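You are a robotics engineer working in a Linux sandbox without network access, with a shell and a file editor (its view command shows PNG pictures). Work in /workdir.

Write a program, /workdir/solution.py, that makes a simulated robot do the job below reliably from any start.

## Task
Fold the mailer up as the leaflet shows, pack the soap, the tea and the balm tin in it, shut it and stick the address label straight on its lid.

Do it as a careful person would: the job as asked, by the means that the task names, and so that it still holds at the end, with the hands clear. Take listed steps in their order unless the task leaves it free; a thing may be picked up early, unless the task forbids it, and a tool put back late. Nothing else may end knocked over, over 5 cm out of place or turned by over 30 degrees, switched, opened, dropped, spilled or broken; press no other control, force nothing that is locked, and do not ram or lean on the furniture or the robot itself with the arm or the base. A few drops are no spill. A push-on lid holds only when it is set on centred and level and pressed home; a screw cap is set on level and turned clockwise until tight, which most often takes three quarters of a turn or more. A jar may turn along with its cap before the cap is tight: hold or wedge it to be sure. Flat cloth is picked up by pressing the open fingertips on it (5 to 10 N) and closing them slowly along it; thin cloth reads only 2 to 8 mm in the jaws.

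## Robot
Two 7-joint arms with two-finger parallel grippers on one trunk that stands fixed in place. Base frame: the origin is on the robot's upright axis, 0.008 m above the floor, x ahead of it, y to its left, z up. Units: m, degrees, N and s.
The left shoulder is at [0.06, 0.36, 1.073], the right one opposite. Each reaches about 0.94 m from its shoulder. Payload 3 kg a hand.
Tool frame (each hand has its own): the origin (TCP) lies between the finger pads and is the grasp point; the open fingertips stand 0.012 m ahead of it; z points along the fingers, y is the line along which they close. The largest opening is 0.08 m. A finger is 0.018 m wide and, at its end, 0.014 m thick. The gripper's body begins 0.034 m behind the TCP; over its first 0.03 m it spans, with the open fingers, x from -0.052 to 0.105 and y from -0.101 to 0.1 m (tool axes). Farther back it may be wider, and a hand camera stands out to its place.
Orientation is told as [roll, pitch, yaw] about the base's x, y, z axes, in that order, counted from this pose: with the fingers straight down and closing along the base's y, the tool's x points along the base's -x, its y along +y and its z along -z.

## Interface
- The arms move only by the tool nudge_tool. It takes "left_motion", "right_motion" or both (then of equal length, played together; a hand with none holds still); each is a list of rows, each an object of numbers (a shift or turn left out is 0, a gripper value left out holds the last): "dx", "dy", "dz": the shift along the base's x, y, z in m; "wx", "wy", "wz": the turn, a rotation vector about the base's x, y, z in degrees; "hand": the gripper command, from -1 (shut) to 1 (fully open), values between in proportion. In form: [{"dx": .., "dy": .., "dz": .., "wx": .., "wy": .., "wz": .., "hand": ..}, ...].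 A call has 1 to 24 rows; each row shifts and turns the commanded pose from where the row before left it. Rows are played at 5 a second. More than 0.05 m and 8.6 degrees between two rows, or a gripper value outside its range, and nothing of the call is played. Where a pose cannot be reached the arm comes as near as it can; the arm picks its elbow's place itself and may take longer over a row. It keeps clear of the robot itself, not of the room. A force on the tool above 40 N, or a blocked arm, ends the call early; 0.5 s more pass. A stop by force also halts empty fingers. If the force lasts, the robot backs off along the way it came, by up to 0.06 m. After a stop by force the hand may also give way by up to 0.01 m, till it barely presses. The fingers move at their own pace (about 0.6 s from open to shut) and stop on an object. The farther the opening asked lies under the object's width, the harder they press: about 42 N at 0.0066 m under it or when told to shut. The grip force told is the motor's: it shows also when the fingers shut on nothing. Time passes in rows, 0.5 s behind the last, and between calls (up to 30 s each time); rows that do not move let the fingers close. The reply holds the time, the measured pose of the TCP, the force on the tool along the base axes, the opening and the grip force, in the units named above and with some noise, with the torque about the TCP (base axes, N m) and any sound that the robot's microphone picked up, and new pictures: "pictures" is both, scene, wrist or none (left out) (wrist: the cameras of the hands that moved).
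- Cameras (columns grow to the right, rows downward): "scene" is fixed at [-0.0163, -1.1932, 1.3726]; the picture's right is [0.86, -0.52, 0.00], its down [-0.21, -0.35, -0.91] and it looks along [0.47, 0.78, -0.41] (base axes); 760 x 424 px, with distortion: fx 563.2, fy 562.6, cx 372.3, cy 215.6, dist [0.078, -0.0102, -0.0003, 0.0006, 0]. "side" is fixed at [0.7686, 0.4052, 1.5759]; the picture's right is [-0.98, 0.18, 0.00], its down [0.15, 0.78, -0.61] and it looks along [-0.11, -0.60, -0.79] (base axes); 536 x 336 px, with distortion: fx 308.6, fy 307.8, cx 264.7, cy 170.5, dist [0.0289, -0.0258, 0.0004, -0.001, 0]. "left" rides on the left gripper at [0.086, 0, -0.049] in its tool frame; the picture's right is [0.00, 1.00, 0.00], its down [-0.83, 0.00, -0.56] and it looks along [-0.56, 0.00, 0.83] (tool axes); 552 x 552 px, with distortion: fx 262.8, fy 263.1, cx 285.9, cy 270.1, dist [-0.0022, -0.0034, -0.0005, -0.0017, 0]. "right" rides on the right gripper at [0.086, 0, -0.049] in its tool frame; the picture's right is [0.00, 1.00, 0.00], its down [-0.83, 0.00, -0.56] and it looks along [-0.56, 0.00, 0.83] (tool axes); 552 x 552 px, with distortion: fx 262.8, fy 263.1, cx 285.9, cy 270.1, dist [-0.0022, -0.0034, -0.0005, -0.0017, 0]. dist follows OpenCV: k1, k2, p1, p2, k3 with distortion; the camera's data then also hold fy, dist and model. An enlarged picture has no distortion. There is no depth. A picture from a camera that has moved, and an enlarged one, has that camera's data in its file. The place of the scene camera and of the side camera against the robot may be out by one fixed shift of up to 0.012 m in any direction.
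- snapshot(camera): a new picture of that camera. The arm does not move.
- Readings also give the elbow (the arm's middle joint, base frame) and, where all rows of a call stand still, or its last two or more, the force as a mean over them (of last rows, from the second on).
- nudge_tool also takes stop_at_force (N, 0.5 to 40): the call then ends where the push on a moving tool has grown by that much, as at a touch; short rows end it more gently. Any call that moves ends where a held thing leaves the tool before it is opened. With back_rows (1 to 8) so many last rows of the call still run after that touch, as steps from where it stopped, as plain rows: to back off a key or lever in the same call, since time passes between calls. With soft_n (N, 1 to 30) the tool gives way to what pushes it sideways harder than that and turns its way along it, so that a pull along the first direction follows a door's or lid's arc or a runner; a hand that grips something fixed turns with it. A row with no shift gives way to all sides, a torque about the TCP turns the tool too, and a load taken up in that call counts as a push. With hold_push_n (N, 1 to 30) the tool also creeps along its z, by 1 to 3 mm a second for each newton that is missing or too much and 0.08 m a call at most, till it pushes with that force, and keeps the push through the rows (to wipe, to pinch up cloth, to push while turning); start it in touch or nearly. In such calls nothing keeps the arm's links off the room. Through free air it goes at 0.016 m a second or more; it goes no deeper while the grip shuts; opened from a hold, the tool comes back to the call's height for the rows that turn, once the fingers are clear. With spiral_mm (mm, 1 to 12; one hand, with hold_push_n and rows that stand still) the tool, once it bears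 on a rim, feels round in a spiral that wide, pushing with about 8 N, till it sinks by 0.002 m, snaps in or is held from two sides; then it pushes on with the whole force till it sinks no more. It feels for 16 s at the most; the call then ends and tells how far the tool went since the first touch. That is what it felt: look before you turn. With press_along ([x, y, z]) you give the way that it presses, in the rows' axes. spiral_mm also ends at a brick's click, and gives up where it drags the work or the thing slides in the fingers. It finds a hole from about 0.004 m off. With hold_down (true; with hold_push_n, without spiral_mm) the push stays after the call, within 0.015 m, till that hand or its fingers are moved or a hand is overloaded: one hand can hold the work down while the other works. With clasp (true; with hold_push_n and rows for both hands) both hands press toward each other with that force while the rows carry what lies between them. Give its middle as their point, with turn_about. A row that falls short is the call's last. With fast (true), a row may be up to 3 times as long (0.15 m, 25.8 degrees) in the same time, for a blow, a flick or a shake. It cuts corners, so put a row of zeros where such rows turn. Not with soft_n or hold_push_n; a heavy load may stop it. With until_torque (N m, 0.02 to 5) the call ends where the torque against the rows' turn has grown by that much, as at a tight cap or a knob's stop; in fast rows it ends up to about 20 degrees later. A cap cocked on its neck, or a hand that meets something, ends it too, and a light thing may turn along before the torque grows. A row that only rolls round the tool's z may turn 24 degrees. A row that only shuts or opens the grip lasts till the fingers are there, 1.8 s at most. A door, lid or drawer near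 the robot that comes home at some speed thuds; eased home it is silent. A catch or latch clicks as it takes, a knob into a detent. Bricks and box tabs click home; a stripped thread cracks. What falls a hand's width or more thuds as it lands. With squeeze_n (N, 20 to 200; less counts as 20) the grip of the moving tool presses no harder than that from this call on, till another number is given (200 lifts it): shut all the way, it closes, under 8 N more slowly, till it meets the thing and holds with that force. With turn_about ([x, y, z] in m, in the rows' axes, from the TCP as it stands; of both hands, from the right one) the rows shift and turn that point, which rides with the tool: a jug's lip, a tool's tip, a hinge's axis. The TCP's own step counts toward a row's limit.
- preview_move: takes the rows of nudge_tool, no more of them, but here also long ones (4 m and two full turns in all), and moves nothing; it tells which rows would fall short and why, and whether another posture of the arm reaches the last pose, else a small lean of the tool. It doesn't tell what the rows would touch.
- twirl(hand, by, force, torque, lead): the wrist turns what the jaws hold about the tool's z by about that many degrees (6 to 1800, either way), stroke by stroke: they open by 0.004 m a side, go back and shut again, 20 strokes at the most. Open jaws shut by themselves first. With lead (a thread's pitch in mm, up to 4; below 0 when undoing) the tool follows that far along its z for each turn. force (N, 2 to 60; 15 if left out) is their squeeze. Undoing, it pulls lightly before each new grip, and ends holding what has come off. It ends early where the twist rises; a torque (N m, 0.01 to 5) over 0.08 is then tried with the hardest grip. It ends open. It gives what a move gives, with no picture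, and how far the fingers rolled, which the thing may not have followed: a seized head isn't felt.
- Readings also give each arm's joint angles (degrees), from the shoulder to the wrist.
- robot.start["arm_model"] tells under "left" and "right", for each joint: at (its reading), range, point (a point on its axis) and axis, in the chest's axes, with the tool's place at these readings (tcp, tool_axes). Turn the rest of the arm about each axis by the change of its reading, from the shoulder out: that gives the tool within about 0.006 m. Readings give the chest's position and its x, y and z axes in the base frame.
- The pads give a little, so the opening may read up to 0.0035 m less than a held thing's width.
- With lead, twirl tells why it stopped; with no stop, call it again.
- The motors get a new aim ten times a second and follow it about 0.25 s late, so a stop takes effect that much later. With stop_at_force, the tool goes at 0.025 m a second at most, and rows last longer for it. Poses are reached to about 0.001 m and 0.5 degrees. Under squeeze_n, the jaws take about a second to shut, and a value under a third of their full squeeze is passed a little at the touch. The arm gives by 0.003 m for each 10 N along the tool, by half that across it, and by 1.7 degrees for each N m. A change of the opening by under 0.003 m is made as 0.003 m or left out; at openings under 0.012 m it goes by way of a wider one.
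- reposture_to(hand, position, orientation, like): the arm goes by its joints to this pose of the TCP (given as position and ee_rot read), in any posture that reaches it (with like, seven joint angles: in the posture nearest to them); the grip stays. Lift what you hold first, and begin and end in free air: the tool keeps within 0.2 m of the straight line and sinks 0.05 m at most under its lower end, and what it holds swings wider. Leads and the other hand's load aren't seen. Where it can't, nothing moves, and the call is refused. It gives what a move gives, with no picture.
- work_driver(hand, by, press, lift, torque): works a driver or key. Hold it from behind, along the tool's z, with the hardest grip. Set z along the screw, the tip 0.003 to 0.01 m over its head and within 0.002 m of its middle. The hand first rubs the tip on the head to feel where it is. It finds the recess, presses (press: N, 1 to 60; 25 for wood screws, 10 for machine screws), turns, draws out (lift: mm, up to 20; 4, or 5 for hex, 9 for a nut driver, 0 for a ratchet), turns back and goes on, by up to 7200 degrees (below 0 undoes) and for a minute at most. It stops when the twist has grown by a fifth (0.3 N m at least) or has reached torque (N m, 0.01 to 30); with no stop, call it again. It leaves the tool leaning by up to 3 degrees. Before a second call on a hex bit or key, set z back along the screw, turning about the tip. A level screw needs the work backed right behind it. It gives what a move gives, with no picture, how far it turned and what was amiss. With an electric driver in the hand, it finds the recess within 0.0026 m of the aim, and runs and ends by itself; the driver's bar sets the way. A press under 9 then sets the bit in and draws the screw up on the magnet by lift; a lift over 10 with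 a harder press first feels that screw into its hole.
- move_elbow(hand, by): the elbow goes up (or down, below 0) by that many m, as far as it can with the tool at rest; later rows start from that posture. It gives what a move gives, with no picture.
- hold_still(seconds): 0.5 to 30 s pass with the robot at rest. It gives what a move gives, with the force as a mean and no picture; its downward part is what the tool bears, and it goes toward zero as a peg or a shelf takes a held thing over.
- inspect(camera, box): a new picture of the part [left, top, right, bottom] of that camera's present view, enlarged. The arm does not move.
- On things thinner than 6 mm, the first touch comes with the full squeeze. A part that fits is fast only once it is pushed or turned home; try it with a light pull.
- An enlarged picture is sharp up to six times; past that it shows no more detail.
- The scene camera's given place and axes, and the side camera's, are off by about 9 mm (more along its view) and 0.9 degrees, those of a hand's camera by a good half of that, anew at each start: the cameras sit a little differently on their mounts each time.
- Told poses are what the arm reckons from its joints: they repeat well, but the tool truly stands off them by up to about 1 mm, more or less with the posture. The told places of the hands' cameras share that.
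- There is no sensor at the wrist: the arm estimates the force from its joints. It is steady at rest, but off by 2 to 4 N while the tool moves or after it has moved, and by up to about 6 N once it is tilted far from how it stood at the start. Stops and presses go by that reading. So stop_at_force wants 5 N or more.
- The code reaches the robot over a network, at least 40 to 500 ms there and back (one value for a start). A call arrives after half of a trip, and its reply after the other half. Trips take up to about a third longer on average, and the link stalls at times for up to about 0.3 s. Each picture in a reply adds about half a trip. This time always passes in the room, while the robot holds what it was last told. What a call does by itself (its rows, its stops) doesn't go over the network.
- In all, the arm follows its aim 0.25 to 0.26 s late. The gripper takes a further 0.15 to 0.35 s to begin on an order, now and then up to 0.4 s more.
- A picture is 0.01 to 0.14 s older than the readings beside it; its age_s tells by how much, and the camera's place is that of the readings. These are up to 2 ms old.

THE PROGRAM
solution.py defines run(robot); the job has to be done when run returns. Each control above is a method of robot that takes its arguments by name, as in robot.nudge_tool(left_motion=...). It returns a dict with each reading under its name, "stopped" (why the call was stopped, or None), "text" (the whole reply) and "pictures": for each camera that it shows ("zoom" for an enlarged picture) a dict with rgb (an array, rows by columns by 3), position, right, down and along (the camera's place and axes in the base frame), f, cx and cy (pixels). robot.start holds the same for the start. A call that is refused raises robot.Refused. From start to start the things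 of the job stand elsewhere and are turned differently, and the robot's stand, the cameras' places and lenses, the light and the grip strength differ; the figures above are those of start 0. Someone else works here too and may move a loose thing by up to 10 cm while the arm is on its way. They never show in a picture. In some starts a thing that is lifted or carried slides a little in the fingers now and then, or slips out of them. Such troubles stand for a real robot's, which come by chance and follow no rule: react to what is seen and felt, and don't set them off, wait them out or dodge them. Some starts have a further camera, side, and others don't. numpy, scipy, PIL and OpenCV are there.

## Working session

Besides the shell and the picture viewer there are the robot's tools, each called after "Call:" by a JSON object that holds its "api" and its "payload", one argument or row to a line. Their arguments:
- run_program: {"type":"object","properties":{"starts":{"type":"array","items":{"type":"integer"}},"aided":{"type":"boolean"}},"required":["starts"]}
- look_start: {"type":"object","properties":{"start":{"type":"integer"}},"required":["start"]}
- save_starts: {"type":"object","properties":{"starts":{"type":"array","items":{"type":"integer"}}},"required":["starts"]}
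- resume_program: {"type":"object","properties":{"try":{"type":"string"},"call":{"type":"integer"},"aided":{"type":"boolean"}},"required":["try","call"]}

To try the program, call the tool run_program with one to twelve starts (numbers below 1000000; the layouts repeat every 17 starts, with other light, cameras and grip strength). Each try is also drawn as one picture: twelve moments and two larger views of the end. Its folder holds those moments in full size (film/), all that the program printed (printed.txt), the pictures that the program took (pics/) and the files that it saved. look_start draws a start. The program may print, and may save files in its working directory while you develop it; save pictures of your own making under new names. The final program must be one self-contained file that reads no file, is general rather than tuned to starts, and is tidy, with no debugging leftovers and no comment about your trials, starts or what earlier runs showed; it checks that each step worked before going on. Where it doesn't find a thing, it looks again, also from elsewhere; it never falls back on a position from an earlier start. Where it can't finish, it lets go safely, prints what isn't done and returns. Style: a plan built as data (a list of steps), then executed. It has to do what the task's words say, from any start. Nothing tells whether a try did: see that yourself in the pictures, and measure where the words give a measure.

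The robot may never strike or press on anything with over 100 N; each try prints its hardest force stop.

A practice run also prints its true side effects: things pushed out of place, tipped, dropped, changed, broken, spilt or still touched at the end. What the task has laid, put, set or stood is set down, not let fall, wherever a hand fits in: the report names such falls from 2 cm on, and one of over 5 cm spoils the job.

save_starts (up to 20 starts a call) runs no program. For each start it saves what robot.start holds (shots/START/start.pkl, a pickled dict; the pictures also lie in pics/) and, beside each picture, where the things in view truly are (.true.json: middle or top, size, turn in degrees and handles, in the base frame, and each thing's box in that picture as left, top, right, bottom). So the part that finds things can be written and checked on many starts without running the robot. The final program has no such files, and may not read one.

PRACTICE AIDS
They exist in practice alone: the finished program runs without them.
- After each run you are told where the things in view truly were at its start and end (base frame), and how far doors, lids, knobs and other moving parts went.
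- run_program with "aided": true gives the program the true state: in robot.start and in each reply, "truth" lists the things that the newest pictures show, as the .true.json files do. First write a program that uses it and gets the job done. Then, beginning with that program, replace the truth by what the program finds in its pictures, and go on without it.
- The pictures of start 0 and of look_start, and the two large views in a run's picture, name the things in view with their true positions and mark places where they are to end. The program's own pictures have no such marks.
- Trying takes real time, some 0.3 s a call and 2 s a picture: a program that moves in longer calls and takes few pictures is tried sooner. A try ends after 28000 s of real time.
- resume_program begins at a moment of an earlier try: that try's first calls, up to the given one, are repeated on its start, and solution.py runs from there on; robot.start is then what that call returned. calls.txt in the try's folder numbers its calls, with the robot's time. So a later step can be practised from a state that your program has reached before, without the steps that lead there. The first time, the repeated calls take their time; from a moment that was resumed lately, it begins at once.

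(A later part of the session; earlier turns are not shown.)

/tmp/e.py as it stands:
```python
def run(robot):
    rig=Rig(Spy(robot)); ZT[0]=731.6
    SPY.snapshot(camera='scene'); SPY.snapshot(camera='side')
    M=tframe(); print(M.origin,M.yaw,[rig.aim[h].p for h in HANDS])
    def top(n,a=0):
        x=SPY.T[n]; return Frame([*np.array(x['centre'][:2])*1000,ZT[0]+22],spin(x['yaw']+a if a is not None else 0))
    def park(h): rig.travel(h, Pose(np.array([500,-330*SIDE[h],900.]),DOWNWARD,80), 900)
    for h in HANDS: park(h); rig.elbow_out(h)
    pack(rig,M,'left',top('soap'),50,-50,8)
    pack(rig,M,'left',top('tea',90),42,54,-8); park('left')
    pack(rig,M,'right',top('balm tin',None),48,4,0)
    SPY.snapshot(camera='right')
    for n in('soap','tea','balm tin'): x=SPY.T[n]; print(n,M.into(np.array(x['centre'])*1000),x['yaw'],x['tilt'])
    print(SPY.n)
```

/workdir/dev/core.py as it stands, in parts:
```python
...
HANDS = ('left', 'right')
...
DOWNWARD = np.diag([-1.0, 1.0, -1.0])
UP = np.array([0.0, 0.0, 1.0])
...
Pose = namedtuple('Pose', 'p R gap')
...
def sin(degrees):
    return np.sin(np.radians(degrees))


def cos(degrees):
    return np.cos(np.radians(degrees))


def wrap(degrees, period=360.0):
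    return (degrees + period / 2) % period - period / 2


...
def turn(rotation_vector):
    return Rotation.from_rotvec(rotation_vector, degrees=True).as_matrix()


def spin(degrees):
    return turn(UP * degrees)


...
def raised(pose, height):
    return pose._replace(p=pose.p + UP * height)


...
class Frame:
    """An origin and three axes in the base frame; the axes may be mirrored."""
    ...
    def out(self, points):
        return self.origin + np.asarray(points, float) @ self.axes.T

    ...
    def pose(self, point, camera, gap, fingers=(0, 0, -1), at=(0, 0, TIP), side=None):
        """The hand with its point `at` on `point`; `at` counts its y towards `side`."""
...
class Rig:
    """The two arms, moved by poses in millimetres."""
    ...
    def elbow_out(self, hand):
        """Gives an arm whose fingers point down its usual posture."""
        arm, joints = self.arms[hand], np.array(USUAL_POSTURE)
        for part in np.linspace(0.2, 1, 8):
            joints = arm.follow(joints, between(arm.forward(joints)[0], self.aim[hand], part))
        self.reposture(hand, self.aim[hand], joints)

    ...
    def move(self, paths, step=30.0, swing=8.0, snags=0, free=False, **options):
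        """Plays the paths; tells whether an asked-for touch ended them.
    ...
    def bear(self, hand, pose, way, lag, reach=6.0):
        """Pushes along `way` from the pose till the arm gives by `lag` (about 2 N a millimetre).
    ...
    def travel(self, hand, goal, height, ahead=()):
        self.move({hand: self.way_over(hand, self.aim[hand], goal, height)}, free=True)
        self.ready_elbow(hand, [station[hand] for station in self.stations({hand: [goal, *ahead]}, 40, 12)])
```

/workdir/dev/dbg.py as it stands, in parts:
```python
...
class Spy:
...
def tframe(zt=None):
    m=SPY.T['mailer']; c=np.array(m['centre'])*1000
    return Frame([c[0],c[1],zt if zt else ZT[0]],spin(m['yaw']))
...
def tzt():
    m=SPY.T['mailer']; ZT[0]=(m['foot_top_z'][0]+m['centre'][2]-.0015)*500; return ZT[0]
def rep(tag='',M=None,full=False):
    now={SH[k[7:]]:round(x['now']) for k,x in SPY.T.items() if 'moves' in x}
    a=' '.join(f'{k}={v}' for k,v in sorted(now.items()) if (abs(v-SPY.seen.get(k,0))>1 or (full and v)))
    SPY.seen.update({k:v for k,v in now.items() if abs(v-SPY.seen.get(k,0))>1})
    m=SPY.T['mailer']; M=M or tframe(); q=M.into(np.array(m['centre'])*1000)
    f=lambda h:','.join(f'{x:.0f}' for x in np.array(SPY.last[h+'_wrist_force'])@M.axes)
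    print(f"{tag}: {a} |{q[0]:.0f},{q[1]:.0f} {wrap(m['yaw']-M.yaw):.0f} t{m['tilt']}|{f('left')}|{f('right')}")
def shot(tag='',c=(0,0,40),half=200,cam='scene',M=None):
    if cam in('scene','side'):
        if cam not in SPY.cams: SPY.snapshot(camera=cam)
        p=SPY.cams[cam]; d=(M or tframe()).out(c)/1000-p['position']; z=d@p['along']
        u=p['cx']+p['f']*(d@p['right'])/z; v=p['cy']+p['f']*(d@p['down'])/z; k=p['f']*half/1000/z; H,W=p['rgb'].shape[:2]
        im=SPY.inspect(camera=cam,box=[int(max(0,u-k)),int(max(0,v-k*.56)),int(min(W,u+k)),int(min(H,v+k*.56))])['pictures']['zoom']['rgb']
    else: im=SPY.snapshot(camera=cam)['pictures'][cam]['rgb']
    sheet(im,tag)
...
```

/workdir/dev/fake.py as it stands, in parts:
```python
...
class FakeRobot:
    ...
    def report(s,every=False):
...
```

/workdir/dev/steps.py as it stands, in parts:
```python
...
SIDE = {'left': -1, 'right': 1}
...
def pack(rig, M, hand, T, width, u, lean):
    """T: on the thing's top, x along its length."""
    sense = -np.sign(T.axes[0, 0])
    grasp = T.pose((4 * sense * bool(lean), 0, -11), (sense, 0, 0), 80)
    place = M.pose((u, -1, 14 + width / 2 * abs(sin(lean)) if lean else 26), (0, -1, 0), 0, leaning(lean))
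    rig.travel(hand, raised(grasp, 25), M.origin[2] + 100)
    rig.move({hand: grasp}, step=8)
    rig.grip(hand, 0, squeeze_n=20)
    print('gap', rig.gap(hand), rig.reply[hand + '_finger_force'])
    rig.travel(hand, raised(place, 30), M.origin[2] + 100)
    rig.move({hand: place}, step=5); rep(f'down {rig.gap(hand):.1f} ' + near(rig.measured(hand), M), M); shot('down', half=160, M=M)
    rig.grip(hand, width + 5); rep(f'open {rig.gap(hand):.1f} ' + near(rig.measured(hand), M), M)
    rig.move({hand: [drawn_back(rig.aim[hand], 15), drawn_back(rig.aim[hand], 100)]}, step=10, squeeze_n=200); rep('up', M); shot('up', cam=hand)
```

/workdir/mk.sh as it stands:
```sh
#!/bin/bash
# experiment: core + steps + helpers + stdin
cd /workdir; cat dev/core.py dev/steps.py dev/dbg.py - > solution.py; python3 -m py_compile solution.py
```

Call:
{"api": "resume_program", "payload": {
  "try": "066_start15",
  "call": 162,
  "aided": true
}}

```text
start 15: the program crashed; ended at 378 s after 30 calls; force stops 1, the hardest at 54 N; side effects: order tea is still touched; order box front is still touched; picture: runs/082_start15/film.png
truly, at the start (base frame, m): mailer middle [0.647, -0.155, 0.733], turned -1.0 degrees; soap middle [0.563, 0.153, 0.743], turned -77.0 degrees; mailer inside top [0.648, -0.151, 0.735], turned -1.0 degrees; tea middle [0.764, 0.209, 0.743], turned -60.0 degrees; balm tin middle [0.639, -0.331, 0.742], turned 17.0 degrees; address label middle [0.814, -0.453, 0.807], turned -118.0 degrees; mailer left front ear middle [0.524, -0.232, 0.733], turned to -0.0 degrees (shut 90.0, open 0.0); mailer left inner wall middle [0.455, -0.153, 0.733], turned to -0.0 degrees (shut 90.0, open 0.0); mailer left wall top middle [0.486, -0.153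, 0.733], turned to -0.0 degrees (shut 90.0, open 0.0); mailer left outer wall middle [0.516, -0.153, 0.733], turned to -0.0 degrees (shut 90.0, open 0.0); mailer left lid wing middle [0.538, 0.005, 0.733], turned to 0.0 degrees (shut 90.0, open 0.0); mailer left back ear middle [0.526, -0.075, 0.733], turned to 0.0 degrees (shut 90.0, open 0.0); mailer front wall middle [0.646, -0.235, 0.733], turned to -0.0 degrees (shut 90.0, open 0.0); mailer tuck flap middle [0.651, 0.078, 0.733], turned to -0.0 degrees (shut 90.0, open 0.0); mailer lid middle [0.65, 0.003, 0.733], turned to -0.0 degrees (shut 90.0, open 0.0); mailer back wall middle [0.649, -0.075, 0.733], turned to -0.0 degrees (shut 90.0, open 0.0)
truly, at the end (base frame, m): mailer middle [0.604, -0.195, 0.785], turned -31.0 degrees; soap middle [0.567, -0.156, 0.774], turned 59.0 degrees; mailer inside top [0.605, -0.194, 0.782], turned -31.0 degrees; tea middle [0.577, -0.057, 0.783], turned -90.0 degrees; balm tin middle [0.639, -0.331, 0.742], turned 17.0 degrees; address label middle [0.814, -0.453, 0.807], turned -118.0 degrees; mailer left wall top middle [0.548, -0.096, 0.789], turned to 80.4 degrees (shut 90.0, open 0.0); mailer left lid wing middle [0.566, -0.044, 0.736], turned to 0.3 degrees (shut 90.0, open 0.0); mailer left inner wall middle [0.537, -0.12, 0.787], turned to 98.8 degrees (shut 90.0, open 0.0); mailer left outer wall middle [0.531, -0.118, 0.787], turned to 89.6 degrees (shut 90.0, open 0.0); mailer left front ear middle [0.531, -0.123, 0.816], turned to 89.5 degrees (shut 90.0, open 0.0); mailer left back ear middle [0.533, -0.12, 0.758], turned to 89.5 degrees (shut 90.0, open 0.0); mailer lid middle [0.661, -0.102, 0.736], turned to -6.7 degrees (shut 90.0, open 0.0); mailer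 front wall middle [0.617, -0.175, 0.839], turned to 91.4 degrees (shut 90.0, open 0.0); mailer back wall middle [0.62, -0.169, 0.735], turned to 91.1 degrees (shut 90.0, open 0.0); mailer tuck flap middle [0.7, -0.039, 0.734], turned to 1.3 degrees (shut 90.0, open 0.0)
truly, parts that move: mailer left front ear turns from 90 (shut) to 0 (open) degrees: -0 at the start, -0 to 89.5 on the way, 89.5 at the end; mailer left inner wall turns from 90 (shut) to 0 (open) degrees: -0 at the start, -0 to 98.9 on the way, 98.8 at the end; mailer left wall top turns from 90 (shut) to 0 (open) degrees: -0 at the start, -0 to 80.4 on the way, 80.4 at the end; mailer left outer wall turns from 90 (shut) to 0 (open) degrees: -0 at the start, -0 to 89.6 on the way, 89.6 at the end; mailer left lid wing turns from 90 (shut) to 0 (open) degrees: 0 at the start, -2.2 to 0.3 on the way, 0.3 at the end; mailer left back ear turns from 90 (shut) to 0 (open) degrees: 0 at the start, 0 to 89.5 on the way, 89.5 at the end; mailer front wall turns from 90 (shut) to 0 (open) degrees: -0 at the start, -0 to 91.4 on the way, 91.4 at the end; mailer tuck flap turns from 90 (shut) to 0 (open) degrees: -0 at the start, -0 to 1.3 on the way, 1.3 at the end
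[570.    0.  731.6] -89.99999999999999 [array([515.1,  82.7, 826.2]), array([ 580.1, -249. ,  894.6])]
gap 49.6 21.5
down 49.6 f+/LI 3: B=89 F=89 LI=99 LO=90 LT=80 Lid=-19 RI=96 RO=90 RT=84 |0,0 0 t0|2,1,-0|1,-0,-1
open 54.6 f+/LT 2 f+/LI 1: LFe=90 |-2,0 0 t0|2,1,0|1,-0,-1
up:  |-2,0 0 t0|-1,1,-2|0,-0,-1
gap 40.0 19.3
  >>30 stopped in row 5 (left hand): the force on the tool passed its limit at 54 N (the readings are from after the stop); the commanded
Traceback (most recent call last):
  File "solution.py", line 837, in run
    pack(rig,M,'left',top('tea',90),42,54,-8); park('left')
    ~~~~^^^^^^^^^^^^^^^^^^^^^^^^^^^^^^^^^^^^^
  File "solution.py", line 710, in pack
    rig.move({hand: place}, step=5); rep(f'down {rig.gap(hand):.1f} ' + near(rig.measured(hand), M), M); shot('down', half=160, M=M)
    ~~~~~~~~^^^^^^^^^^^^^^^^^^^^^^^
  File "solution.py", line 262, in move
    raise Trouble(reason)
<run_path>.Trouble: stopped in row 5 (left hand): the force on the tool passed its limit at 54 N (the readings are from after the stop); the commanded pose is now the measured one
```

View /workdir/runs/082_start15/film.png

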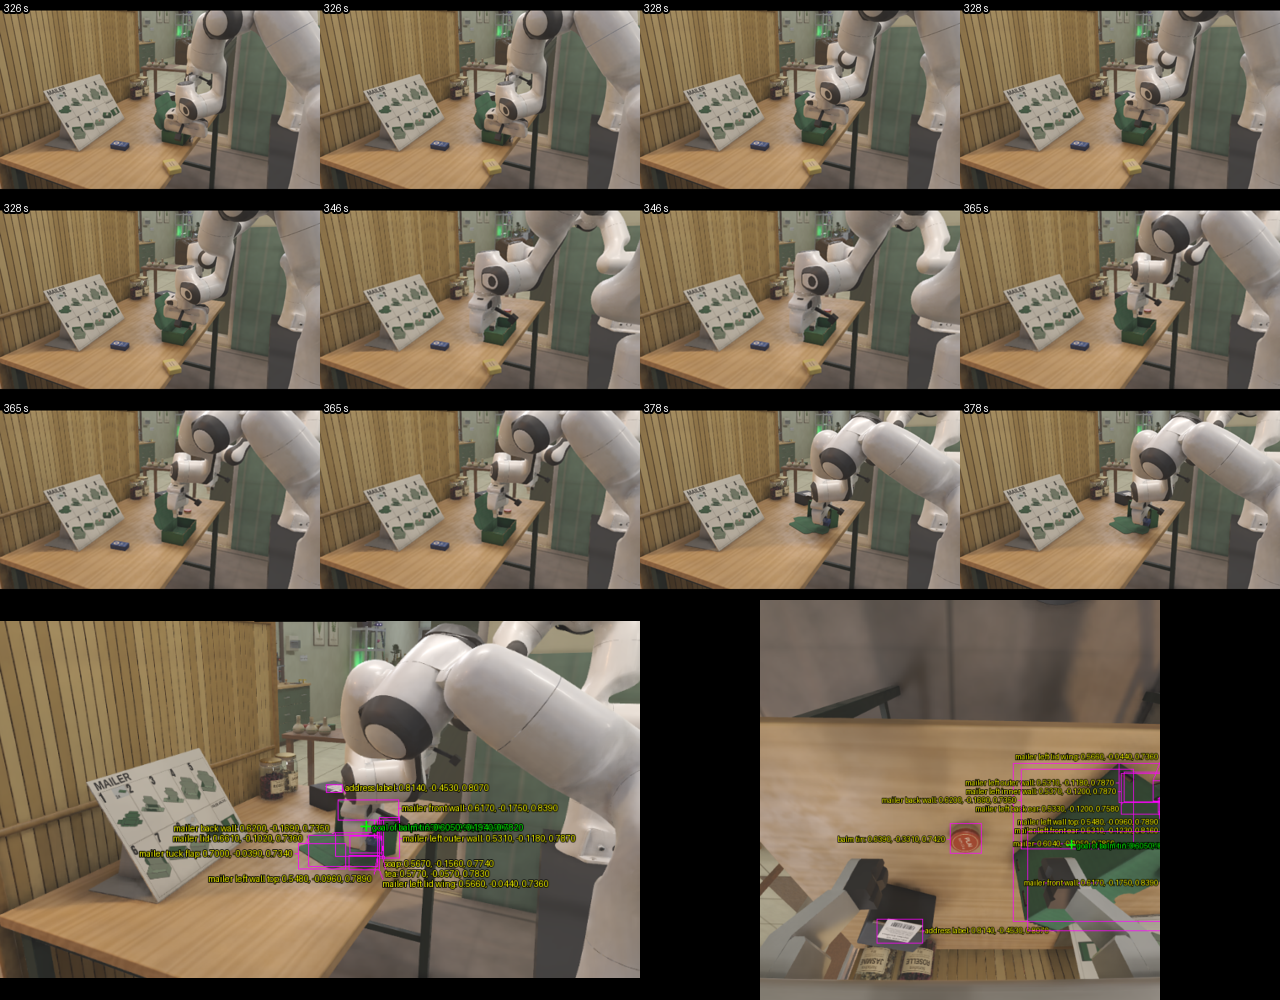

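```bash
cd /workdir && python3 - <<'E'
s=open('/workdir/dev/steps.py').read()
s=s.replace("""    rig.travel(hand, raised(place, 30), M.origin[2] + 100)
""","""    beside = M.pose((SIDE[hand] * 270, -20, 100), (0, -1, 0), 0)
    rig.travel(hand, beside, M.origin[2] + 100)
    rig.travel(hand, raised(place, 30), M.origin[2] + 100)
""").replace("""rep('up', M); shot('up', cam=hand)
""","""rep('up', M); shot('up', cam=hand)
    rig.travel(hand, beside._replace(gap=80), M.origin[2] + 100)
""")
open('/workdir/dev/steps.py','w').write(s)
E
./mk.sh < /tmp/e.py
```

```text
(no output)
```

Call:
{"api": "resume_program", "payload": {
  "try": "066_start15",
  "call": 162,
  "aided": true
}}

```text
start 15: the program ran to its end; ended at 418 s after 52 calls; force stops 0; side effects: none; picture: runs/083_start15/film.png
truly, at the start (base frame, m): mailer middle [0.647, -0.155, 0.733], turned -1.0 degrees; soap middle [0.563, 0.153, 0.743], turned -77.0 degrees; mailer inside top [0.648, -0.151, 0.735], turned -1.0 degrees; tea middle [0.764, 0.209, 0.743], turned -60.0 degrees; balm tin middle [0.639, -0.331, 0.742], turned 17.0 degrees; address label middle [0.814, -0.453, 0.807], turned -118.0 degrees; mailer left front ear middle [0.524, -0.232, 0.733], turned to -0.0 degrees (shut 90.0, open 0.0); mailer left inner wall middle [0.455, -0.153, 0.733], turned to -0.0 degrees (shut 90.0, open 0.0); mailer left wall top middle [0.486, -0.153, 0.733], turned to -0.0 degrees (shut 90.0, open 0.0); mailer left outer wall middle [0.516, -0.153, 0.733], turned to -0.0 degrees (shut 90.0, open 0.0); mailer left lid wing middle [0.538, 0.005, 0.733], turned to 0.0 degrees (shut 90.0, open 0.0); mailer left back ear middle [0.526, -0.075, 0.733], turned to 0.0 degrees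 (shut 90.0, open 0.0); mailer front wall middle [0.646, -0.235, 0.733], turned to -0.0 degrees (shut 90.0, open 0.0); mailer tuck flap middle [0.651, 0.078, 0.733], turned to -0.0 degrees (shut 90.0, open 0.0); mailer lid middle [0.65, 0.003, 0.733], turned to -0.0 degrees (shut 90.0, open 0.0); mailer back wall middle [0.649, -0.075, 0.733], turned to -0.0 degrees (shut 90.0, open 0.0)
truly, at the end (base frame, m): mailer middle [0.57, -0.001, 0.733], turned -90.0 degrees; soap middle [0.573, 0.048, 0.746], turned 0.0 degrees; mailer inside top [0.574, -0.001, 0.735], turned -90.0 degrees; tea middle [0.574, -0.056, 0.746], turned -90.0 degrees; balm tin middle [0.569, -0.004, 0.745], turned 17.0 degrees; address label middle [0.814, -0.453, 0.807], turned -118.0 degrees; mailer right wall top middle [0.569, -0.102, 0.789], turned to 83.8 degrees (shut 90.0, open 0.0); mailer right lid wing middle [0.64, -0.114, 0.837], turned to -1.4 degrees (shut 90.0, open 0.0); mailer right outer wall middle [0.569, -0.105, 0.761], turned to 89.5 degrees (shut 90.0, open 0.0); mailer right front ear middle [0.54, -0.101, 0.76], turned to 89.4 degrees (shut 90.0, open 0.0); mailer right inner wall middle [0.569, -0.098, 0.762], turned to 95.5 degrees (shut 90.0, open 0.0); mailer left wall top middle [0.57, 0.099, 0.789], turned to 80.4 degrees (shut 90.0, open 0.0); mailer left lid wing middle [0.641, 0.11, 0.837], turned to -1.2 degrees (shut 90.0, open 0.0); mailer left front ear middle [0.54, 0.099, 0.76], turned to 89.5 degrees (shut 90.0, open 0.0); mailer left outer wall middle [0.57, 0.102, 0.761], turned to 89.6 degrees (shut 90.0, open 0.0); mailer left inner wall middle [0.57, 0.095, 0.762], turned to 98.8 degrees (shut 90.0, open 0.0)
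truly, parts that move: mailer left front ear turns from 90 (shut) to 0 (open) degrees: -0 at the start, -0 to 89.5 on the way, 89.5 at the end; mailer left inner wall turns from 90 (shut) to 0 (open) degrees: -0 at the start, -0 to 98.9 on the way, 98.8 at the end; mailer left wall top turns from 90 (shut) to 0 (open) degrees: -0 at the start, -0 to 80.4 on the way, 80.4 at the end; mailer left outer wall turns from 90 (shut) to 0 (open) degrees: -0 at the start, -0 to 89.6 on the way, 89.6 at the end; mailer left lid wing turns from 90 (shut) to 0 (open) degrees: 0 at the start, -1.2 to 0 on the way, -1.2 at the end; mailer left back ear turns from 90 (shut) to 0 (open) degrees: 0 at the start, 0 to 0 on the way, 0 at the end; mailer front wall turns from 90 (shut) to 0 (open) degrees: -0 at the start, -0 to 89.4 on the way, 89.4 at the end; mailer tuck flap turns from 90 (shut) to 0 (open) degrees: -0 at the start, -0 to 1.2 on the way, 1.2 at the end
[570.    0.  731.6] -89.99999999999999 [array([515.1,  82.7, 826.2]), array([ 580.1, -249. ,  894.6])]
gap 49.6 21.2
down 49.6 f+/LI 3: B=89 F=89 LI=99 LO=90 LT=80 Lid=-19 RI=96 RO=90 RT=84 |0,0 0 t0|1,1,0|1,-1,0
open 54.6 f+/LT 2 f+/LI 1: LFe=90 |-2,0 0 t0|0,2,1|1,-1,0
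up:  |-2,0 0 t0|-1,2,-0|0,-1,0
gap 39.800000000000004 20.0
down 39.8 f-/RI 3:  |-2,0 0 t0|-1,2,1|0,-0,-1
open 46.8 f-/RT 2 f-/RI 0:  |1,-0 0 t0|-2,2,1|0,-0,-1
up:  |1,-0 0 t0|-1,1,-2|0,-0,-0
gap 46.300000000000004 20.7
down 46.3 : RFe=89 |1,-0 0 t0|1,1,-1|1,-1,1
open 53.3 :  |1,-0 0 t0|1,1,-1|1,-0,1
up:  |1,-0 0 t0|-1,1,0|0,-2,-1
soap [-48.    3.   14.4] 0.0 0
tea [56.   4.  14.4] -90.0 0
balm tin [ 4.  -1.  13.4] 17.0 0
52
```

View /workdir/runs/083_start15/sheet.png

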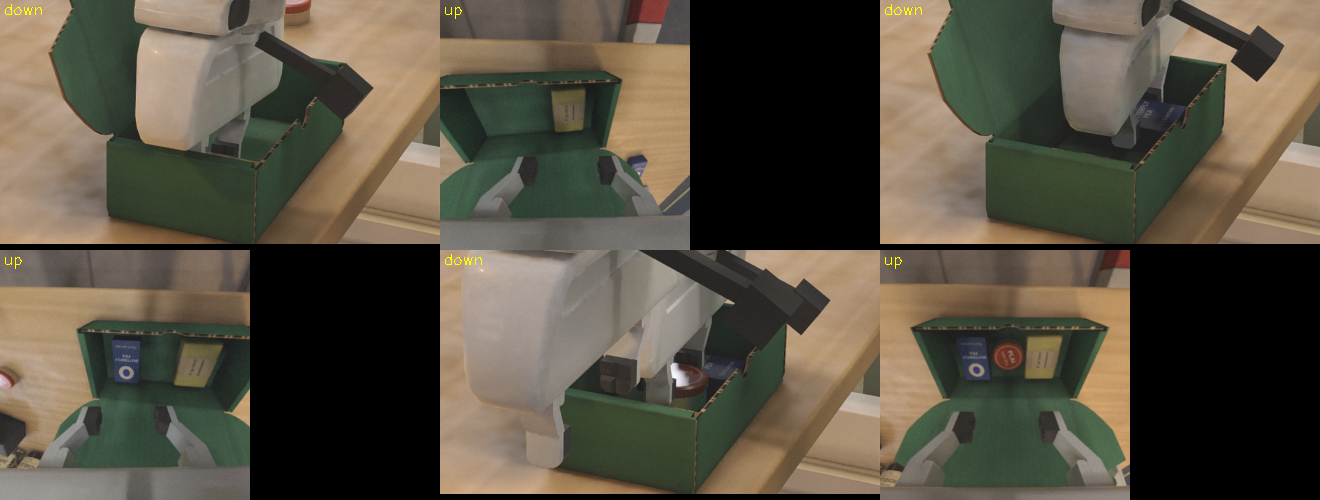

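```bash
cd /workdir
ls runs | tr '\n' ' ' | cut -c1-2500; for d in runs/057*; do echo $d; head -c 1300 $d/printed.txt; done
```

```text
002_start1 003_start1 004_start1 005_start1 006_start1 007_start1 008_start1 009_start1 010_start1 011_start1 012_start1 013_start1 014_start1 015_start1 016_start1 017_start1 018_start1 019_start15 020_start1 021_start1 022_start14 022_start18 022_start2 023_start1 024_start1 025_start15 026_start15 027_start15 028_start15 029_start15 030_start15 031_start15 032_start2 032_start24 032_start46 033_start15 034_start15 035_start15 036_start15 037_start15 038_start15 039_start15 040_start15 041_start15 042_start15 043_start15 044_start15 045_start15 046_start15 047_start15 048_start15 049_start15 050_start15 051_start15 052_start15 053_start15 054_start15 055_start15 056_start15 057_start1 057_start12 057_start5 058_start15 059_start15 060_start15 061_start15 062_start15 063_start15 064_start15 065_start15 066_start15 067_start15 068_start15 069_start15 070_start15 071_start15 072_start15 073_start15 074_start15 075_start15 076_start15 077_start15 078_start15 079_start15 080_start15 081_start15 082_start15 083_start15 
runs/057_start1
drag [-40.  101.9   0. ] 91.0
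drag [-6.4 -6.5  0. ] 36.0
drag [-5.8 -2.   0. ] 2.0
call 8
in -0.1 0.5416449919801678:  |0,0 0 t0|-7,2,23|-2,-10,3
up: B=32 F=8 LO=3 RO=3 |0,0 0 t32|-5,4,22|-3,-11,2
off: B=11 F=1 |0,0 0 t11|-6,5,23|-2,0,-3
F1: F=30 LO=1 RO=1 |0,0 0 t0|-4,5,21|-2,-1,-3
F2: F=138 LFe=-6 RFe=-6 |0,0 0 t0|-4,3,22|-3,-6,5
F: F=70 LFe=-1 RFe=-1 |0,0 0 t4|2,0,-1|-2,1,-3
call 29
  >>30 stopped in row 15 (left hand): the force on the tool passed its limit at 83 N (the readings are from after the stop); the commande
TROUBLE stopped in row 15 (left hand): the force on the tool passed its limit at 83 N (t
end: B=10 F=70 LFe=-1 RFe=-1 |0,0 0 t4|0,0,2|-2,0,-1
runs/057_start12
drag [-40.  337.9   0. ] -154.0
drag [ 7.7 -8.9  0. ] -97.0
drag [-10.2   5.    0. ] -44.0
drag [-7.8  4.   0. ] 1.0
call 13
in 0.4 0.06948053936052395:  |0,0 0 t0|-7,3,26|-1,-11,4
up:  |0,0 0 t0|-6,3,25|-1,-1,-1
off:  |0,0 0 t0|-6,3,26|-0,-2,-0
F1:  |0,0 0 t0|-5,3,25|-1,-2,2
F2:  |0,0 0 t0|-5,4,26|-1,-1,1
F:  |0,0 0 t0|-0,-1,-2|0,-1,-1
call 34
held:  |0,0 0 t0|-1,1,0|-9,-5,27
down:  |0,0 0 t0|-2,1,1|-9,-5,27
over:  |0,0 0 t0|0,0,1|-8,-4,27
rest:  |0,0 0 t0|-1,-1,1|-8,-4,27
end:  |0,0 0 t0|-1,-1,1|-1,-3,-1
43
runs/057_start5
drag [-40.  292.9   0. ] -83.0
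drag [10.1 -0.4  0. ] -22.0
drag [-2.8  1.   0. ] -1.0
call 9
in -0.5 0.715323354488825:  |0,0 0 t0|-6,6,28|-3,-10,2
up: B=32 F=9 LO=4 RO=4 |0,0 0 t32|-5,7,28|-2,-13,5
off: B=11 F=1 RO=2 |0,0 0 t11|-5,6,27|1,1,-1
  >>26 stopped in row 2 (left hand): the force on the tool passed its limit at 40 N (the readings are from after the stop); the commanded
TROUBLE stopped in row 2 (left hand): the force on the tool passed its limit at 40 N (th
end: B=10 F=12 LO=1 RO=1 |0,0 0 t1|-1,5,3|1,-2,-2
```

```bash
cd /workdir && cat tools/ortho.py tools/mont.py; ls shots/0 shots/0/pics; python3 -c "
import json;d=json.load(open('shots/0/pics/000_left.true.json'));print(str(d)[:900])"
```

```text
import numpy as np, cv2, pickle, json, sys
out=[]
for s in range(17):
    st=pickle.load(open(f'shots/{s}/start.pkl','rb'))
    T={}
    for c in st['pictures']:
        for t in json.load(open(f'shots/{s}/pics/000_{c}.true.json'))['things']: T[t['name']]=t
    zt=T['mailer']['foot_top_z'][0]
    X,Y=np.meshgrid(np.arange(1.2,.15,-.006),np.arange(.75,-1.0,-.006),indexing='ij')
    p=st['pictures']['side' if 'side' in st['pictures'] else 'scene']
    d=np.dstack([X,Y,X*0+zt])-p['position']; z=d@p['along']
    im=cv2.remap(p['rgb'],(p['cx']+p['f']*(d@p['right'])/z).astype('f4'),(p['cy']+p['f']*(d@p['down'])/z).astype('f4'),1)
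    for y in (-.4,0,.4): cv2.line(im,(int((.75-y)/.006),0),(int((.75-y)/.006),200),(255,255,255),1)
    for x in (.4,.8): cv2.line(im,(0,int((1.2-x)/.006)),(300,int((1.2-x)/.006)),(255,255,255),1)
    cv2.putText(im,str(s),(3,14),0,.5,(255,255,0),1); out.append(im)
    if 'leaflet' in T: print(s,{k:v for k,v in T['leaflet'].items() if k!='box'})
out.append(im*0)
cv2.imwrite('/tmp/m.png',np.vstack([np.hstack((out+[im*0]*2)[i:i+5]) for i in range(0,20,5)])[...,::-1])
print([ (k,type(v)) for k,v in p.items()])
import sys
from PIL import Image, ImageDraw
out=sys.argv[1]; n=int(sys.argv[2]); fs=sys.argv[3:]
ims=[Image.open(f).convert('RGB') for f in fs]
w=max(i.width for i in ims);h=max(i.height for i in ims)
W=Image.new('RGB',(w*n,h*((len(ims)+n-1)//n)))
for i,im in enumerate(ims):
    ImageDraw.Draw(im).text((3,3),fs[i].split('/')[-1],fill=(255,255,0))
    W.paste(im,(w*(i%n),h*(i//n)))
W.save(out)
shots/0:
pics
start.pkl

shots/0/pics:
000_left.json
000_left.png
000_left.true.json
000_right.json
000_right.png
000_right.true.json
000_scene.json
000_scene.png
000_scene.true.json
000_side.json
000_side.png
000_side.true.json
{'time_s': 0.0, 'things': [{'name': 'mailer', 'centre': [0.637, -0.127, 0.734], 'size': [0.206, 0.105, 0.003], 'yaw': -126.0, 'tilt': 0, 'foot_top_z': [0.732, 0.735], 'box': [-7, 175, 156, 306]}, {'name': 'soap', 'centre': [0.547, 0.117, 0.743], 'size': [0.076, 0.05, 0.022], 'yaw': 62.0, 'tilt': 0, 'foot_top_z': [0.732, 0.754], 'box': [203, 134, 286, 212]}, {'name': 'mailer inside', 'top': [0.641, -0.129, 0.735], 'size': [0.162, 0.078], 'yaw': -126.0}, {'name': 'tea', 'centre': [0.832, 0.137, 0.743], 'size': [0.042, 0.075, 0.022], 'yaw': -127.0, 'tilt': 0, 'foot_top_z': [0.732, 0.754], 'box': [250, 328, 297, 371]}, {'name': 'balm tin', 'centre': [0.717, -0.559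, 0.743], 'size': [0.048, 0.048, 0.021], 'yaw': 5.0, 'tilt': 0, 'foot_top_z': [0.732, 0.753]}, {'name': 'address label', 'centre': [0.9, -0.338, 0.807], 'size': [0.06, 0.085, 0.0], 'yaw': -98.0, 'tilt': 0, 'foot_top_z': [0.807, 0.80
```

```bash
cd /workdir && python3 tools/ortho.py >/dev/null
```

```text
(no output)
```

View /tmp/m.png

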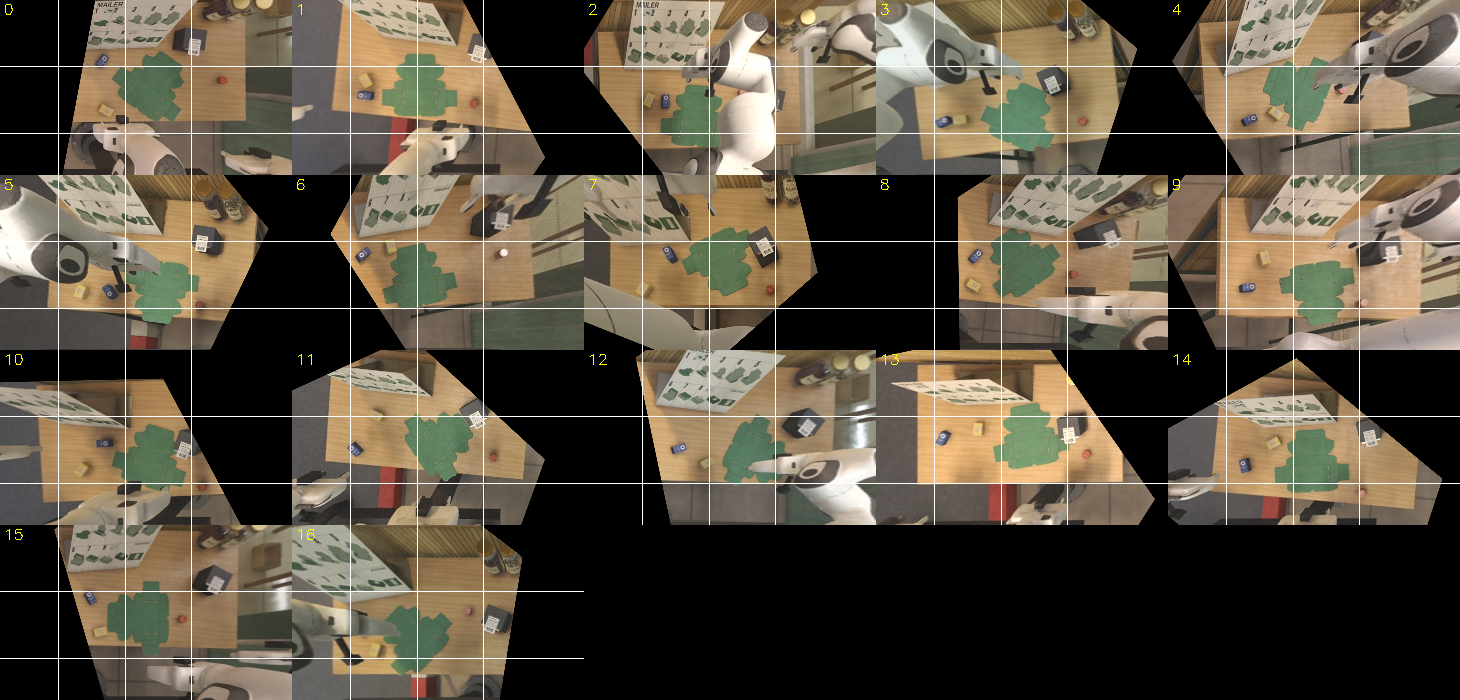

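```bash
cd /workdir
python3 - <<'E'
import json
for s in range(17):
    T={}
    import glob
    for f in glob.glob(f'/workdir/shots/{s}/pics/*.true.json'):
        for t in json.load(open(f))['things']: T[t['name']]=t
    g=lambda n:' '.join(f'{1000*a:4.0f}' for a in T[n]['centre'][:2]) if n in T else '   -    -'
    print(s,'|',g('mailer'),T['mailer']['yaw'],'|',g('soap'),'|',g('tea'),'|',g('balm tin'),'|',g('address label'),T['address label']['yaw'],round(1000*(T['address label']['centre'][2]-T['mailer']['foot_top_z'][0])),{tuple(T[n]['size']) for n in('soap','tea','balm tin','address label','mailer') if n in T}=={(.076,.05,.022),(.042,.075,.022),(.048,.048,.021),(.06,.085,0),(.206,.105,.003)})
E
cat > /tmp/e.py <<'E'
def eye_pose(place, twist, slant=34):
    R = spin(twist) @ turn((0, 34 - slant, 0)) @ DOWNWARD
    return Pose(np.array(place, float) - R @ (86, 0, -49), R, 80)
def run(robot):
    import pickle
    rig=Rig(Spy(robot)); D={}
    def snap(h,k):
        D[k]=SPY.snapshot(camera=h)['pictures'][h]; D[k]['hand']=h
    home={h:eye_pose((294,-250*SIDE[h]-60,1170),0) for h in HANDS}
    rig.move({h:[rig.aim[h]._replace(p=np.array([*rig.aim[h].p[:2],1060])),home[h]] for h in HANDS},step=45)
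    for h in HANDS: rig.elbow_out(h)
    for h in HANDS: snap(h,'survey '+h)
    zt=tzt(); c=tframe().out((0,50,0))
    def top(n,a=0):
        x=SPY.T[n]; return Frame([*np.array(x['centre'][:2])*1000,x['foot_top_z'][1]*1000],spin(wrap(x['yaw']+a,180) if a is not None else 0))
    for h in HANDS:
        s=SIDE[h]
        for i,(tw,sl,d,z) in enumerate(((60,34,170,340),(160,0,0,360))):
            p=c-spin(s*tw)@(d,0,-z); p[0]=min(p[0],640)
            rig.travel(h,eye_pose(p,s*tw,sl),1050); snap(h,f'near{i} {h}')
        for n,a in {'left':(('soap',0),('tea',90)),'right':(('balm tin',None),('address label',90))}[h]:
            rig.travel(h,top(n,a).pose((-30,0,100),(-1,0,0),80),zt+180); snap(h,n)
        if h=='left':
            p=tframe().pose((0,0,3),(-1,0,0),30)._replace(R=DOWNWARD); rig.travel(h,raised(p,10),zt+120)
            D['touch']=zt-rig.bear(h,p,-UP,2.5)
        rig.travel(h,home[h],zt+200)
    D['truth']=SPY.T; pickle.dump(D,open('survey.pkl','wb')); print(zt,D['touch'])
E
./mk.sh < /tmp/e.py
```

```text
0 |  637 -127 -126.0 |  547  117 |  832  137 |  717 -559 |  900 -338 -98.0 75 True
1 |  606  -31 -91.0 |  709  263 |  624  271 |  580 -352 |  864 -393 -107.0 75 True
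2 |  414   60 -94.0 |  577  354 |  570  253 |  618 -204 |  512 -326 -103.0 75 True
3 |  441  -97 -113.0 |  481  225 |  470  327 |  470 -493 |  653 -361 -67.0 75 True
4 |  642  -71 -21.0 |  519  134 |  480  281 |  658 -254 |  832 -342 -119.0 75 True
5 |  576 -229 83.0 |  496  232 |  497   66 |  419 -465 |  738 -513 -99.0 75 True
6 |  525   -9 -77.0 |  759  180 |  713  336 |  721 -476 |  842 -363 -98.0 75 True
7 |  730  -53 115.0 |  497  368 |  704  217 |  493 -370 |  669 -365 -61.0 75 True
8 |  625 -158 -55.0 |  538  168 |  708  154 |  601 -423 |  783 -531 -67.0 75 True
9 |  554 -116 98.0 |  677  214 |  506  309 |  414 -363 |  654 -417 -82.0 75 True
10 |  493 -151 -107.0 |  494  229 |  648  100 |  393 -474 |  617 -407 -110.0 75 True
11 |  604  -78 -146.0 |  803  237 |  597  367 |  553 -455 |  799 -372 -61.0 76 True
12 |  611 -223 154.0 |  533   28 |  615  195 |  495 -636 |  724 -475 -127.0 75 True
13 |  638 -206 -81.0 |  755   89 |  702  293 |  605 -535 |  738 -465 -82.0 75 True
14 |  480 -118 -87.0 |  663   97 |  532  264 |  372 -417 |  704 -471 -77.0 75 True
15 |  647 -155 -1.0 |  563  153 |  764  209 |  639 -331 |  814 -453 -118.0 75 True
16 |  497  -28 -44.0 |  465  227 |  588  318 |  689 -314 |  591 -479 -111.0 75 True
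```

Call:
{"api": "run_program", "payload": {
  "starts": [20],
  "aided": true
}}

```text
start 20: the program crashed; ended at 23 s after 9 calls; force stops 0; side effects: none; picture: runs/084_start20/film.png
truly, at the start (base frame, m): mailer middle [0.441, -0.097, 0.736], turned -113.0 degrees; soap middle [0.481, 0.225, 0.746], turned 98.0 degrees; mailer inside top [0.445, -0.099, 0.738], turned -113.0 degrees; tea middle [0.47, 0.327, 0.746], turned -155.0 degrees; balm tin middle [0.47, -0.493, 0.745], turned 102.0 degrees; address label middle [0.653, -0.361, 0.81], turned -67.0 degrees; mailer left inner wall middle [0.517, 0.079, 0.736], turned to 0.0 degrees (shut 90.0, open 0.0); mailer left wall top middle [0.505, 0.052, 0.736], turned to 0.0 degrees (shut 90.0, open 0.0); mailer left outer wall middle [0.493, 0.023, 0.736], turned to -0.0 degrees (shut 90.0, open 0.0); mailer left back ear middle [0.562, -0.015, 0.736], turned to 0.0 degrees (shut 90.0, open 0.0); label feeder middle [0.69, -0.345, 0.772], turned -67.0 degrees; leaflet middle [0.816, 0.218, 0.867], turned -75.0 degrees; mailer left front ear middle [0.417, 0.047, 0.736], turned to -0.0 degrees (shut 90.0, open 0.0); mailer left lid wing middle [0.632, -0.057, 0.736], turned to 0.0 degrees (shut 90.0, open 0.0); mailer right lid wing middle [0.543, -0.263, 0.736], turned to 0.0 degrees (shut 90.0, open 0.0); mailer right back ear middle [0.465, -0.241, 0.736], turned to 0.0 degrees (shut 90.0, open 0.0)
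truly, at the end (base frame, m): mailer middle [0.441, -0.097, 0.736], turned -113.0 degrees; soap middle [0.481, 0.225, 0.746], turned 98.0 degrees; mailer inside top [0.445, -0.099, 0.738], turned -113.0 degrees; tea middle [0.47, 0.327, 0.746], turned -155.0 degrees; balm tin middle [0.47, -0.493, 0.745], turned 102.0 degrees; address label middle [0.653, -0.361, 0.81], turned -67.0 degrees; mailer back wall middle [0.515, -0.129, 0.736], turned to -0.0 degrees (shut 90.0, open 0.0); mailer front wall middle [0.368, -0.066, 0.736], turned to -0.0 degrees (shut 90.0, open 0.0); mailer right outer wall middle [0.39, -0.217, 0.736], turned to -0.0 degrees (shut 90.0, open 0.0); mailer right back ear middle [0.465, -0.241, 0.736], turned to 0.0 degrees (shut 90.0, open 0.0); mailer right front ear middle [0.321, -0.179, 0.736], turned to -0.0 degrees (shut 90.0, open 0.0); mailer right wall top middle [0.377, -0.246, 0.736], turned to 0.0 degrees (shut 90.0, open 0.0); mailer lid middle [0.587, -0.16, 0.736], turned to -0.0 degrees (shut 90.0, open 0.0); mailer left outer wall middle [0.493, 0.023, 0.736], turned to -0.0 degrees (shut 90.0, open 0.0); mailer left back ear middle [0.562, -0.015, 0.736], turned to 0.0 degrees (shut 90.0, open 0.0); mailer right lid wing middle [0.543, -0.263, 0.736], turned to 0.0 degrees (shut 90.0, open 0.0)
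truly, parts that move: mailer left inner wall turns from 90 (shut) to 0 (open) degrees: 0 at the start, 0 to 0 on the way, 0 at the end; mailer left wall top turns from 90 (shut) to 0 (open) degrees: 0 at the start, 0 to 0 on the way, 0 at the end; mailer left outer wall turns from 90 (shut) to 0 (open) degrees: -0 at the start, -0 to -0 on the way, -0 at the end; mailer left back ear turns from 90 (shut) to 0 (open) degrees: 0 at the start, 0 to 0 on the way, 0 at the end; mailer left front ear turns from 90 (shut) to 0 (open) degrees: -0 at the start, -0 to -0 on the way, -0 at the end; mailer left lid wing turns from 90 (shut) to 0 (open) degrees: 0 at the start, 0 to 0 on the way, 0 at the end; mailer right lid wing turns from 90 (shut) to 0 (open) degrees: 0 at the start, 0 to 0 on the way, 0 at the end; mailer right back ear turns from 90 (shut) to 0 (open) degrees: 0 at the start, 0 to 0 on the way, 0 at the end
  >>9 left hand out of reach, approached as far as the arm can: row 15 (row 15: the arm would meet the other arm; short by 0.004 m and 5
Traceback (most recent call last):
  File "solution.py", line 850, in run
    rig.travel(h,eye_pose(p,s*tw,sl),1050); snap(h,f'near{i} {h}')
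    ~~~~~~~~~~^^^^^^^^^^^^^^^^^^^^^^^^^^^^
  File "solution.py", line 308, in travel
    self.move({hand: self.way_over(hand, self.aim[hand], goal, height)}, free=True)
    ~~~~~~~~~^^^^^^^^^^^^^^^^^^^^^^^^^^^^^^^^^^^^^^^^^^^^^^^^^^^^^^^^^^^^^^^^^^^^^^
  File "solution.py", line 253, in move
    raise Trouble(f'the {hand} arm cannot reach')
<run_path>.Trouble: the left arm cannot reach
```

```bash
cd /workdir && python3 - <<'E'
s=open('/tmp/e.py').read()
s=s.replace("eye_pose((294,-250*SIDE[h]-60,1170),0)","eye_pose((294,-385*SIDE[h]-35,1170),12*SIDE[h])").replace("((60,34,170,340),(160,0,0,360))","((100,40,220,340),(35,10,20,370))")
open('/tmp/e.py','w').write(s)
E
./mk.sh < /tmp/e.py
cat > /tmp/o.py <<'E'
exec(open('/workdir/dev/fake.py').read())
import json,glob
exec(open('/tmp/e.py').read().split('def run')[0])
for n in (2,3,5,7,12):
    T={t['name']:t for f in glob.glob(f'/workdir/shots/{n}/pics/*.true.json') for t in json.load(open(f))['things']}
    R=FakeRobot(n); rig=Rig(R); c=Frame(np.array(T['mailer']['centre'])*1000,spin(T['mailer']['yaw'])).out((0,50,0))
    home={h:eye_pose((294,-385*SIDE[h]-35,1170),12*SIDE[h]) for h in HANDS}
    rig.move({h:[rig.aim[h]._replace(p=np.array([*rig.aim[h].p[:2],1060])),home[h]] for h in HANDS},step=45)
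    for h in HANDS: rig.elbow_out(h)
    for h in HANDS:
        s=SIDE[h]
        for i,(tw,sl,d,z) in enumerate(((100,40,220,340),(35,10,20,370))):
            p=c-spin(s*tw)@(d,0,-z); p[0]=min(p[0],640)
            rig.travel(h,eye_pose(p,s*tw,sl),1050)
        rig.travel(h,home[h],940)
    print(n); R.report(True)
E
python3 /tmp/o.py
```

```text
2
:lr                              q6  58 lim4  24 elbow  -3..  6 hands 999 arms 494 miss 0
:l                               q6  70 lim3  22 elbow  26.. 61 hands 999 arms 431 miss 0
:r                               q6  60 lim3  24 elbow  21.. 76 hands  99 arms 277 miss 0
calls 12 elbow moves 4
3
:lr                              q6  59 lim4  24 elbow  -1..  6 hands 999 arms 485 miss 0
:l                               q6  58 lim3  22 elbow  27.. 72 hands  99 arms 299 miss 1
:r                               q6  70 lim3  24 elbow  25.. 65 hands 999 arms 432 miss 0
calls 12 elbow moves 4
5
:lr                              q6  59 lim4  24 elbow  -1.. 14 hands 999 arms 443 miss 0
:l                               q6  63 lim3 -3427 elbow -58..165 hands  99 arms 257 miss 1317
:r                               q6  77 lim3  24 elbow  21.. 60 hands 999 arms 467 miss 0
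calls 22 elbow moves 14
7
:lr                              q6  55 lim4  24 elbow  -1..  8 hands 999 arms 397 miss 0
:l                               q6  65 lim4 -70 elbow -37..177 hands 999 arms 318 miss 320
:r                               q6  69 lim3  24 elbow  33.. 66 hands 999 arms 486 miss 18
calls 22 elbow moves 14
12
:lr                              q6  57 lim4  24 elbow  -1.. 14 hands 999 arms 433 miss 0
:l                               q6  34 lim4 -140 elbow -176.. 58 hands  99 arms 132 miss 729
:r                               q6  78 lim3  24 elbow  25.. 60 hands 999 arms 615 miss 0
calls 21 elbow moves 12
```

```bash
cd /workdir && python3 - <<'E'
for f in('/tmp/e.py','/tmp/o.py'):
    s=open(f).read()
    s=s.replace("slant=34):\n    R = spin(twist) @ turn((0, 34 - slant, 0)) @ DOWNWARD","slant=34, roll=0):\n    R = spin(twist) @ turn((0, 34 - slant, 0)) @ DOWNWARD @ turn(np.array([sin(34), 0, -cos(34)]) * roll)")
    s=s.replace("(tw,sl,d,z) in enumerate(((100,40,220,340),(35,10,20,370)))","(tw,sl,d,z,ro) in enumerate(((40,26,200,370,-40),(75,42,290,320,40)))").replace("eye_pose(p,s*tw,sl)","eye_pose(p,s*tw,sl,s*ro)")
    s=s.replace("(2,3,5,7,12)","range(17)").replace("print(n); R.report(True)","print(n,end=' '); R.report()")
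    open(f,'w').write(s)
E
./mk.sh < /tmp/e.py; python3 /tmp/o.py
```

```text
0 calls 12 elbow moves 4
1 calls 12 elbow moves 4
2 :l                               q6  64 lim4   5 elbow  34.. 88 hands 999 arms 599 miss 0
calls 16 elbow moves 8
3 :r                               q6  66 lim4   6 elbow  34.. 86 hands 999 arms 591 miss 0
calls 13 elbow moves 5
4 calls 12 elbow moves 4
5 calls 11 elbow moves 3
6 calls 12 elbow moves 4
7 calls 12 elbow moves 4
8 calls 12 elbow moves 4
9 calls 13 elbow moves 5
10 calls 12 elbow moves 4
11 calls 12 elbow moves 4
12 calls 11 elbow moves 3
13 calls 11 elbow moves 3
14 calls 12 elbow moves 4
15 calls 12 elbow moves 4
16 calls 11 elbow moves 3
```

```bash
cd /workdir && sed -i 's/p\[0\]=min(p\[0\],640)/p[0]=np.clip(p[0],330,640)/' /tmp/e.py && ./mk.sh < /tmp/e.py && cp /tmp/e.py dev/collect.py
```

```text
(no output)
```

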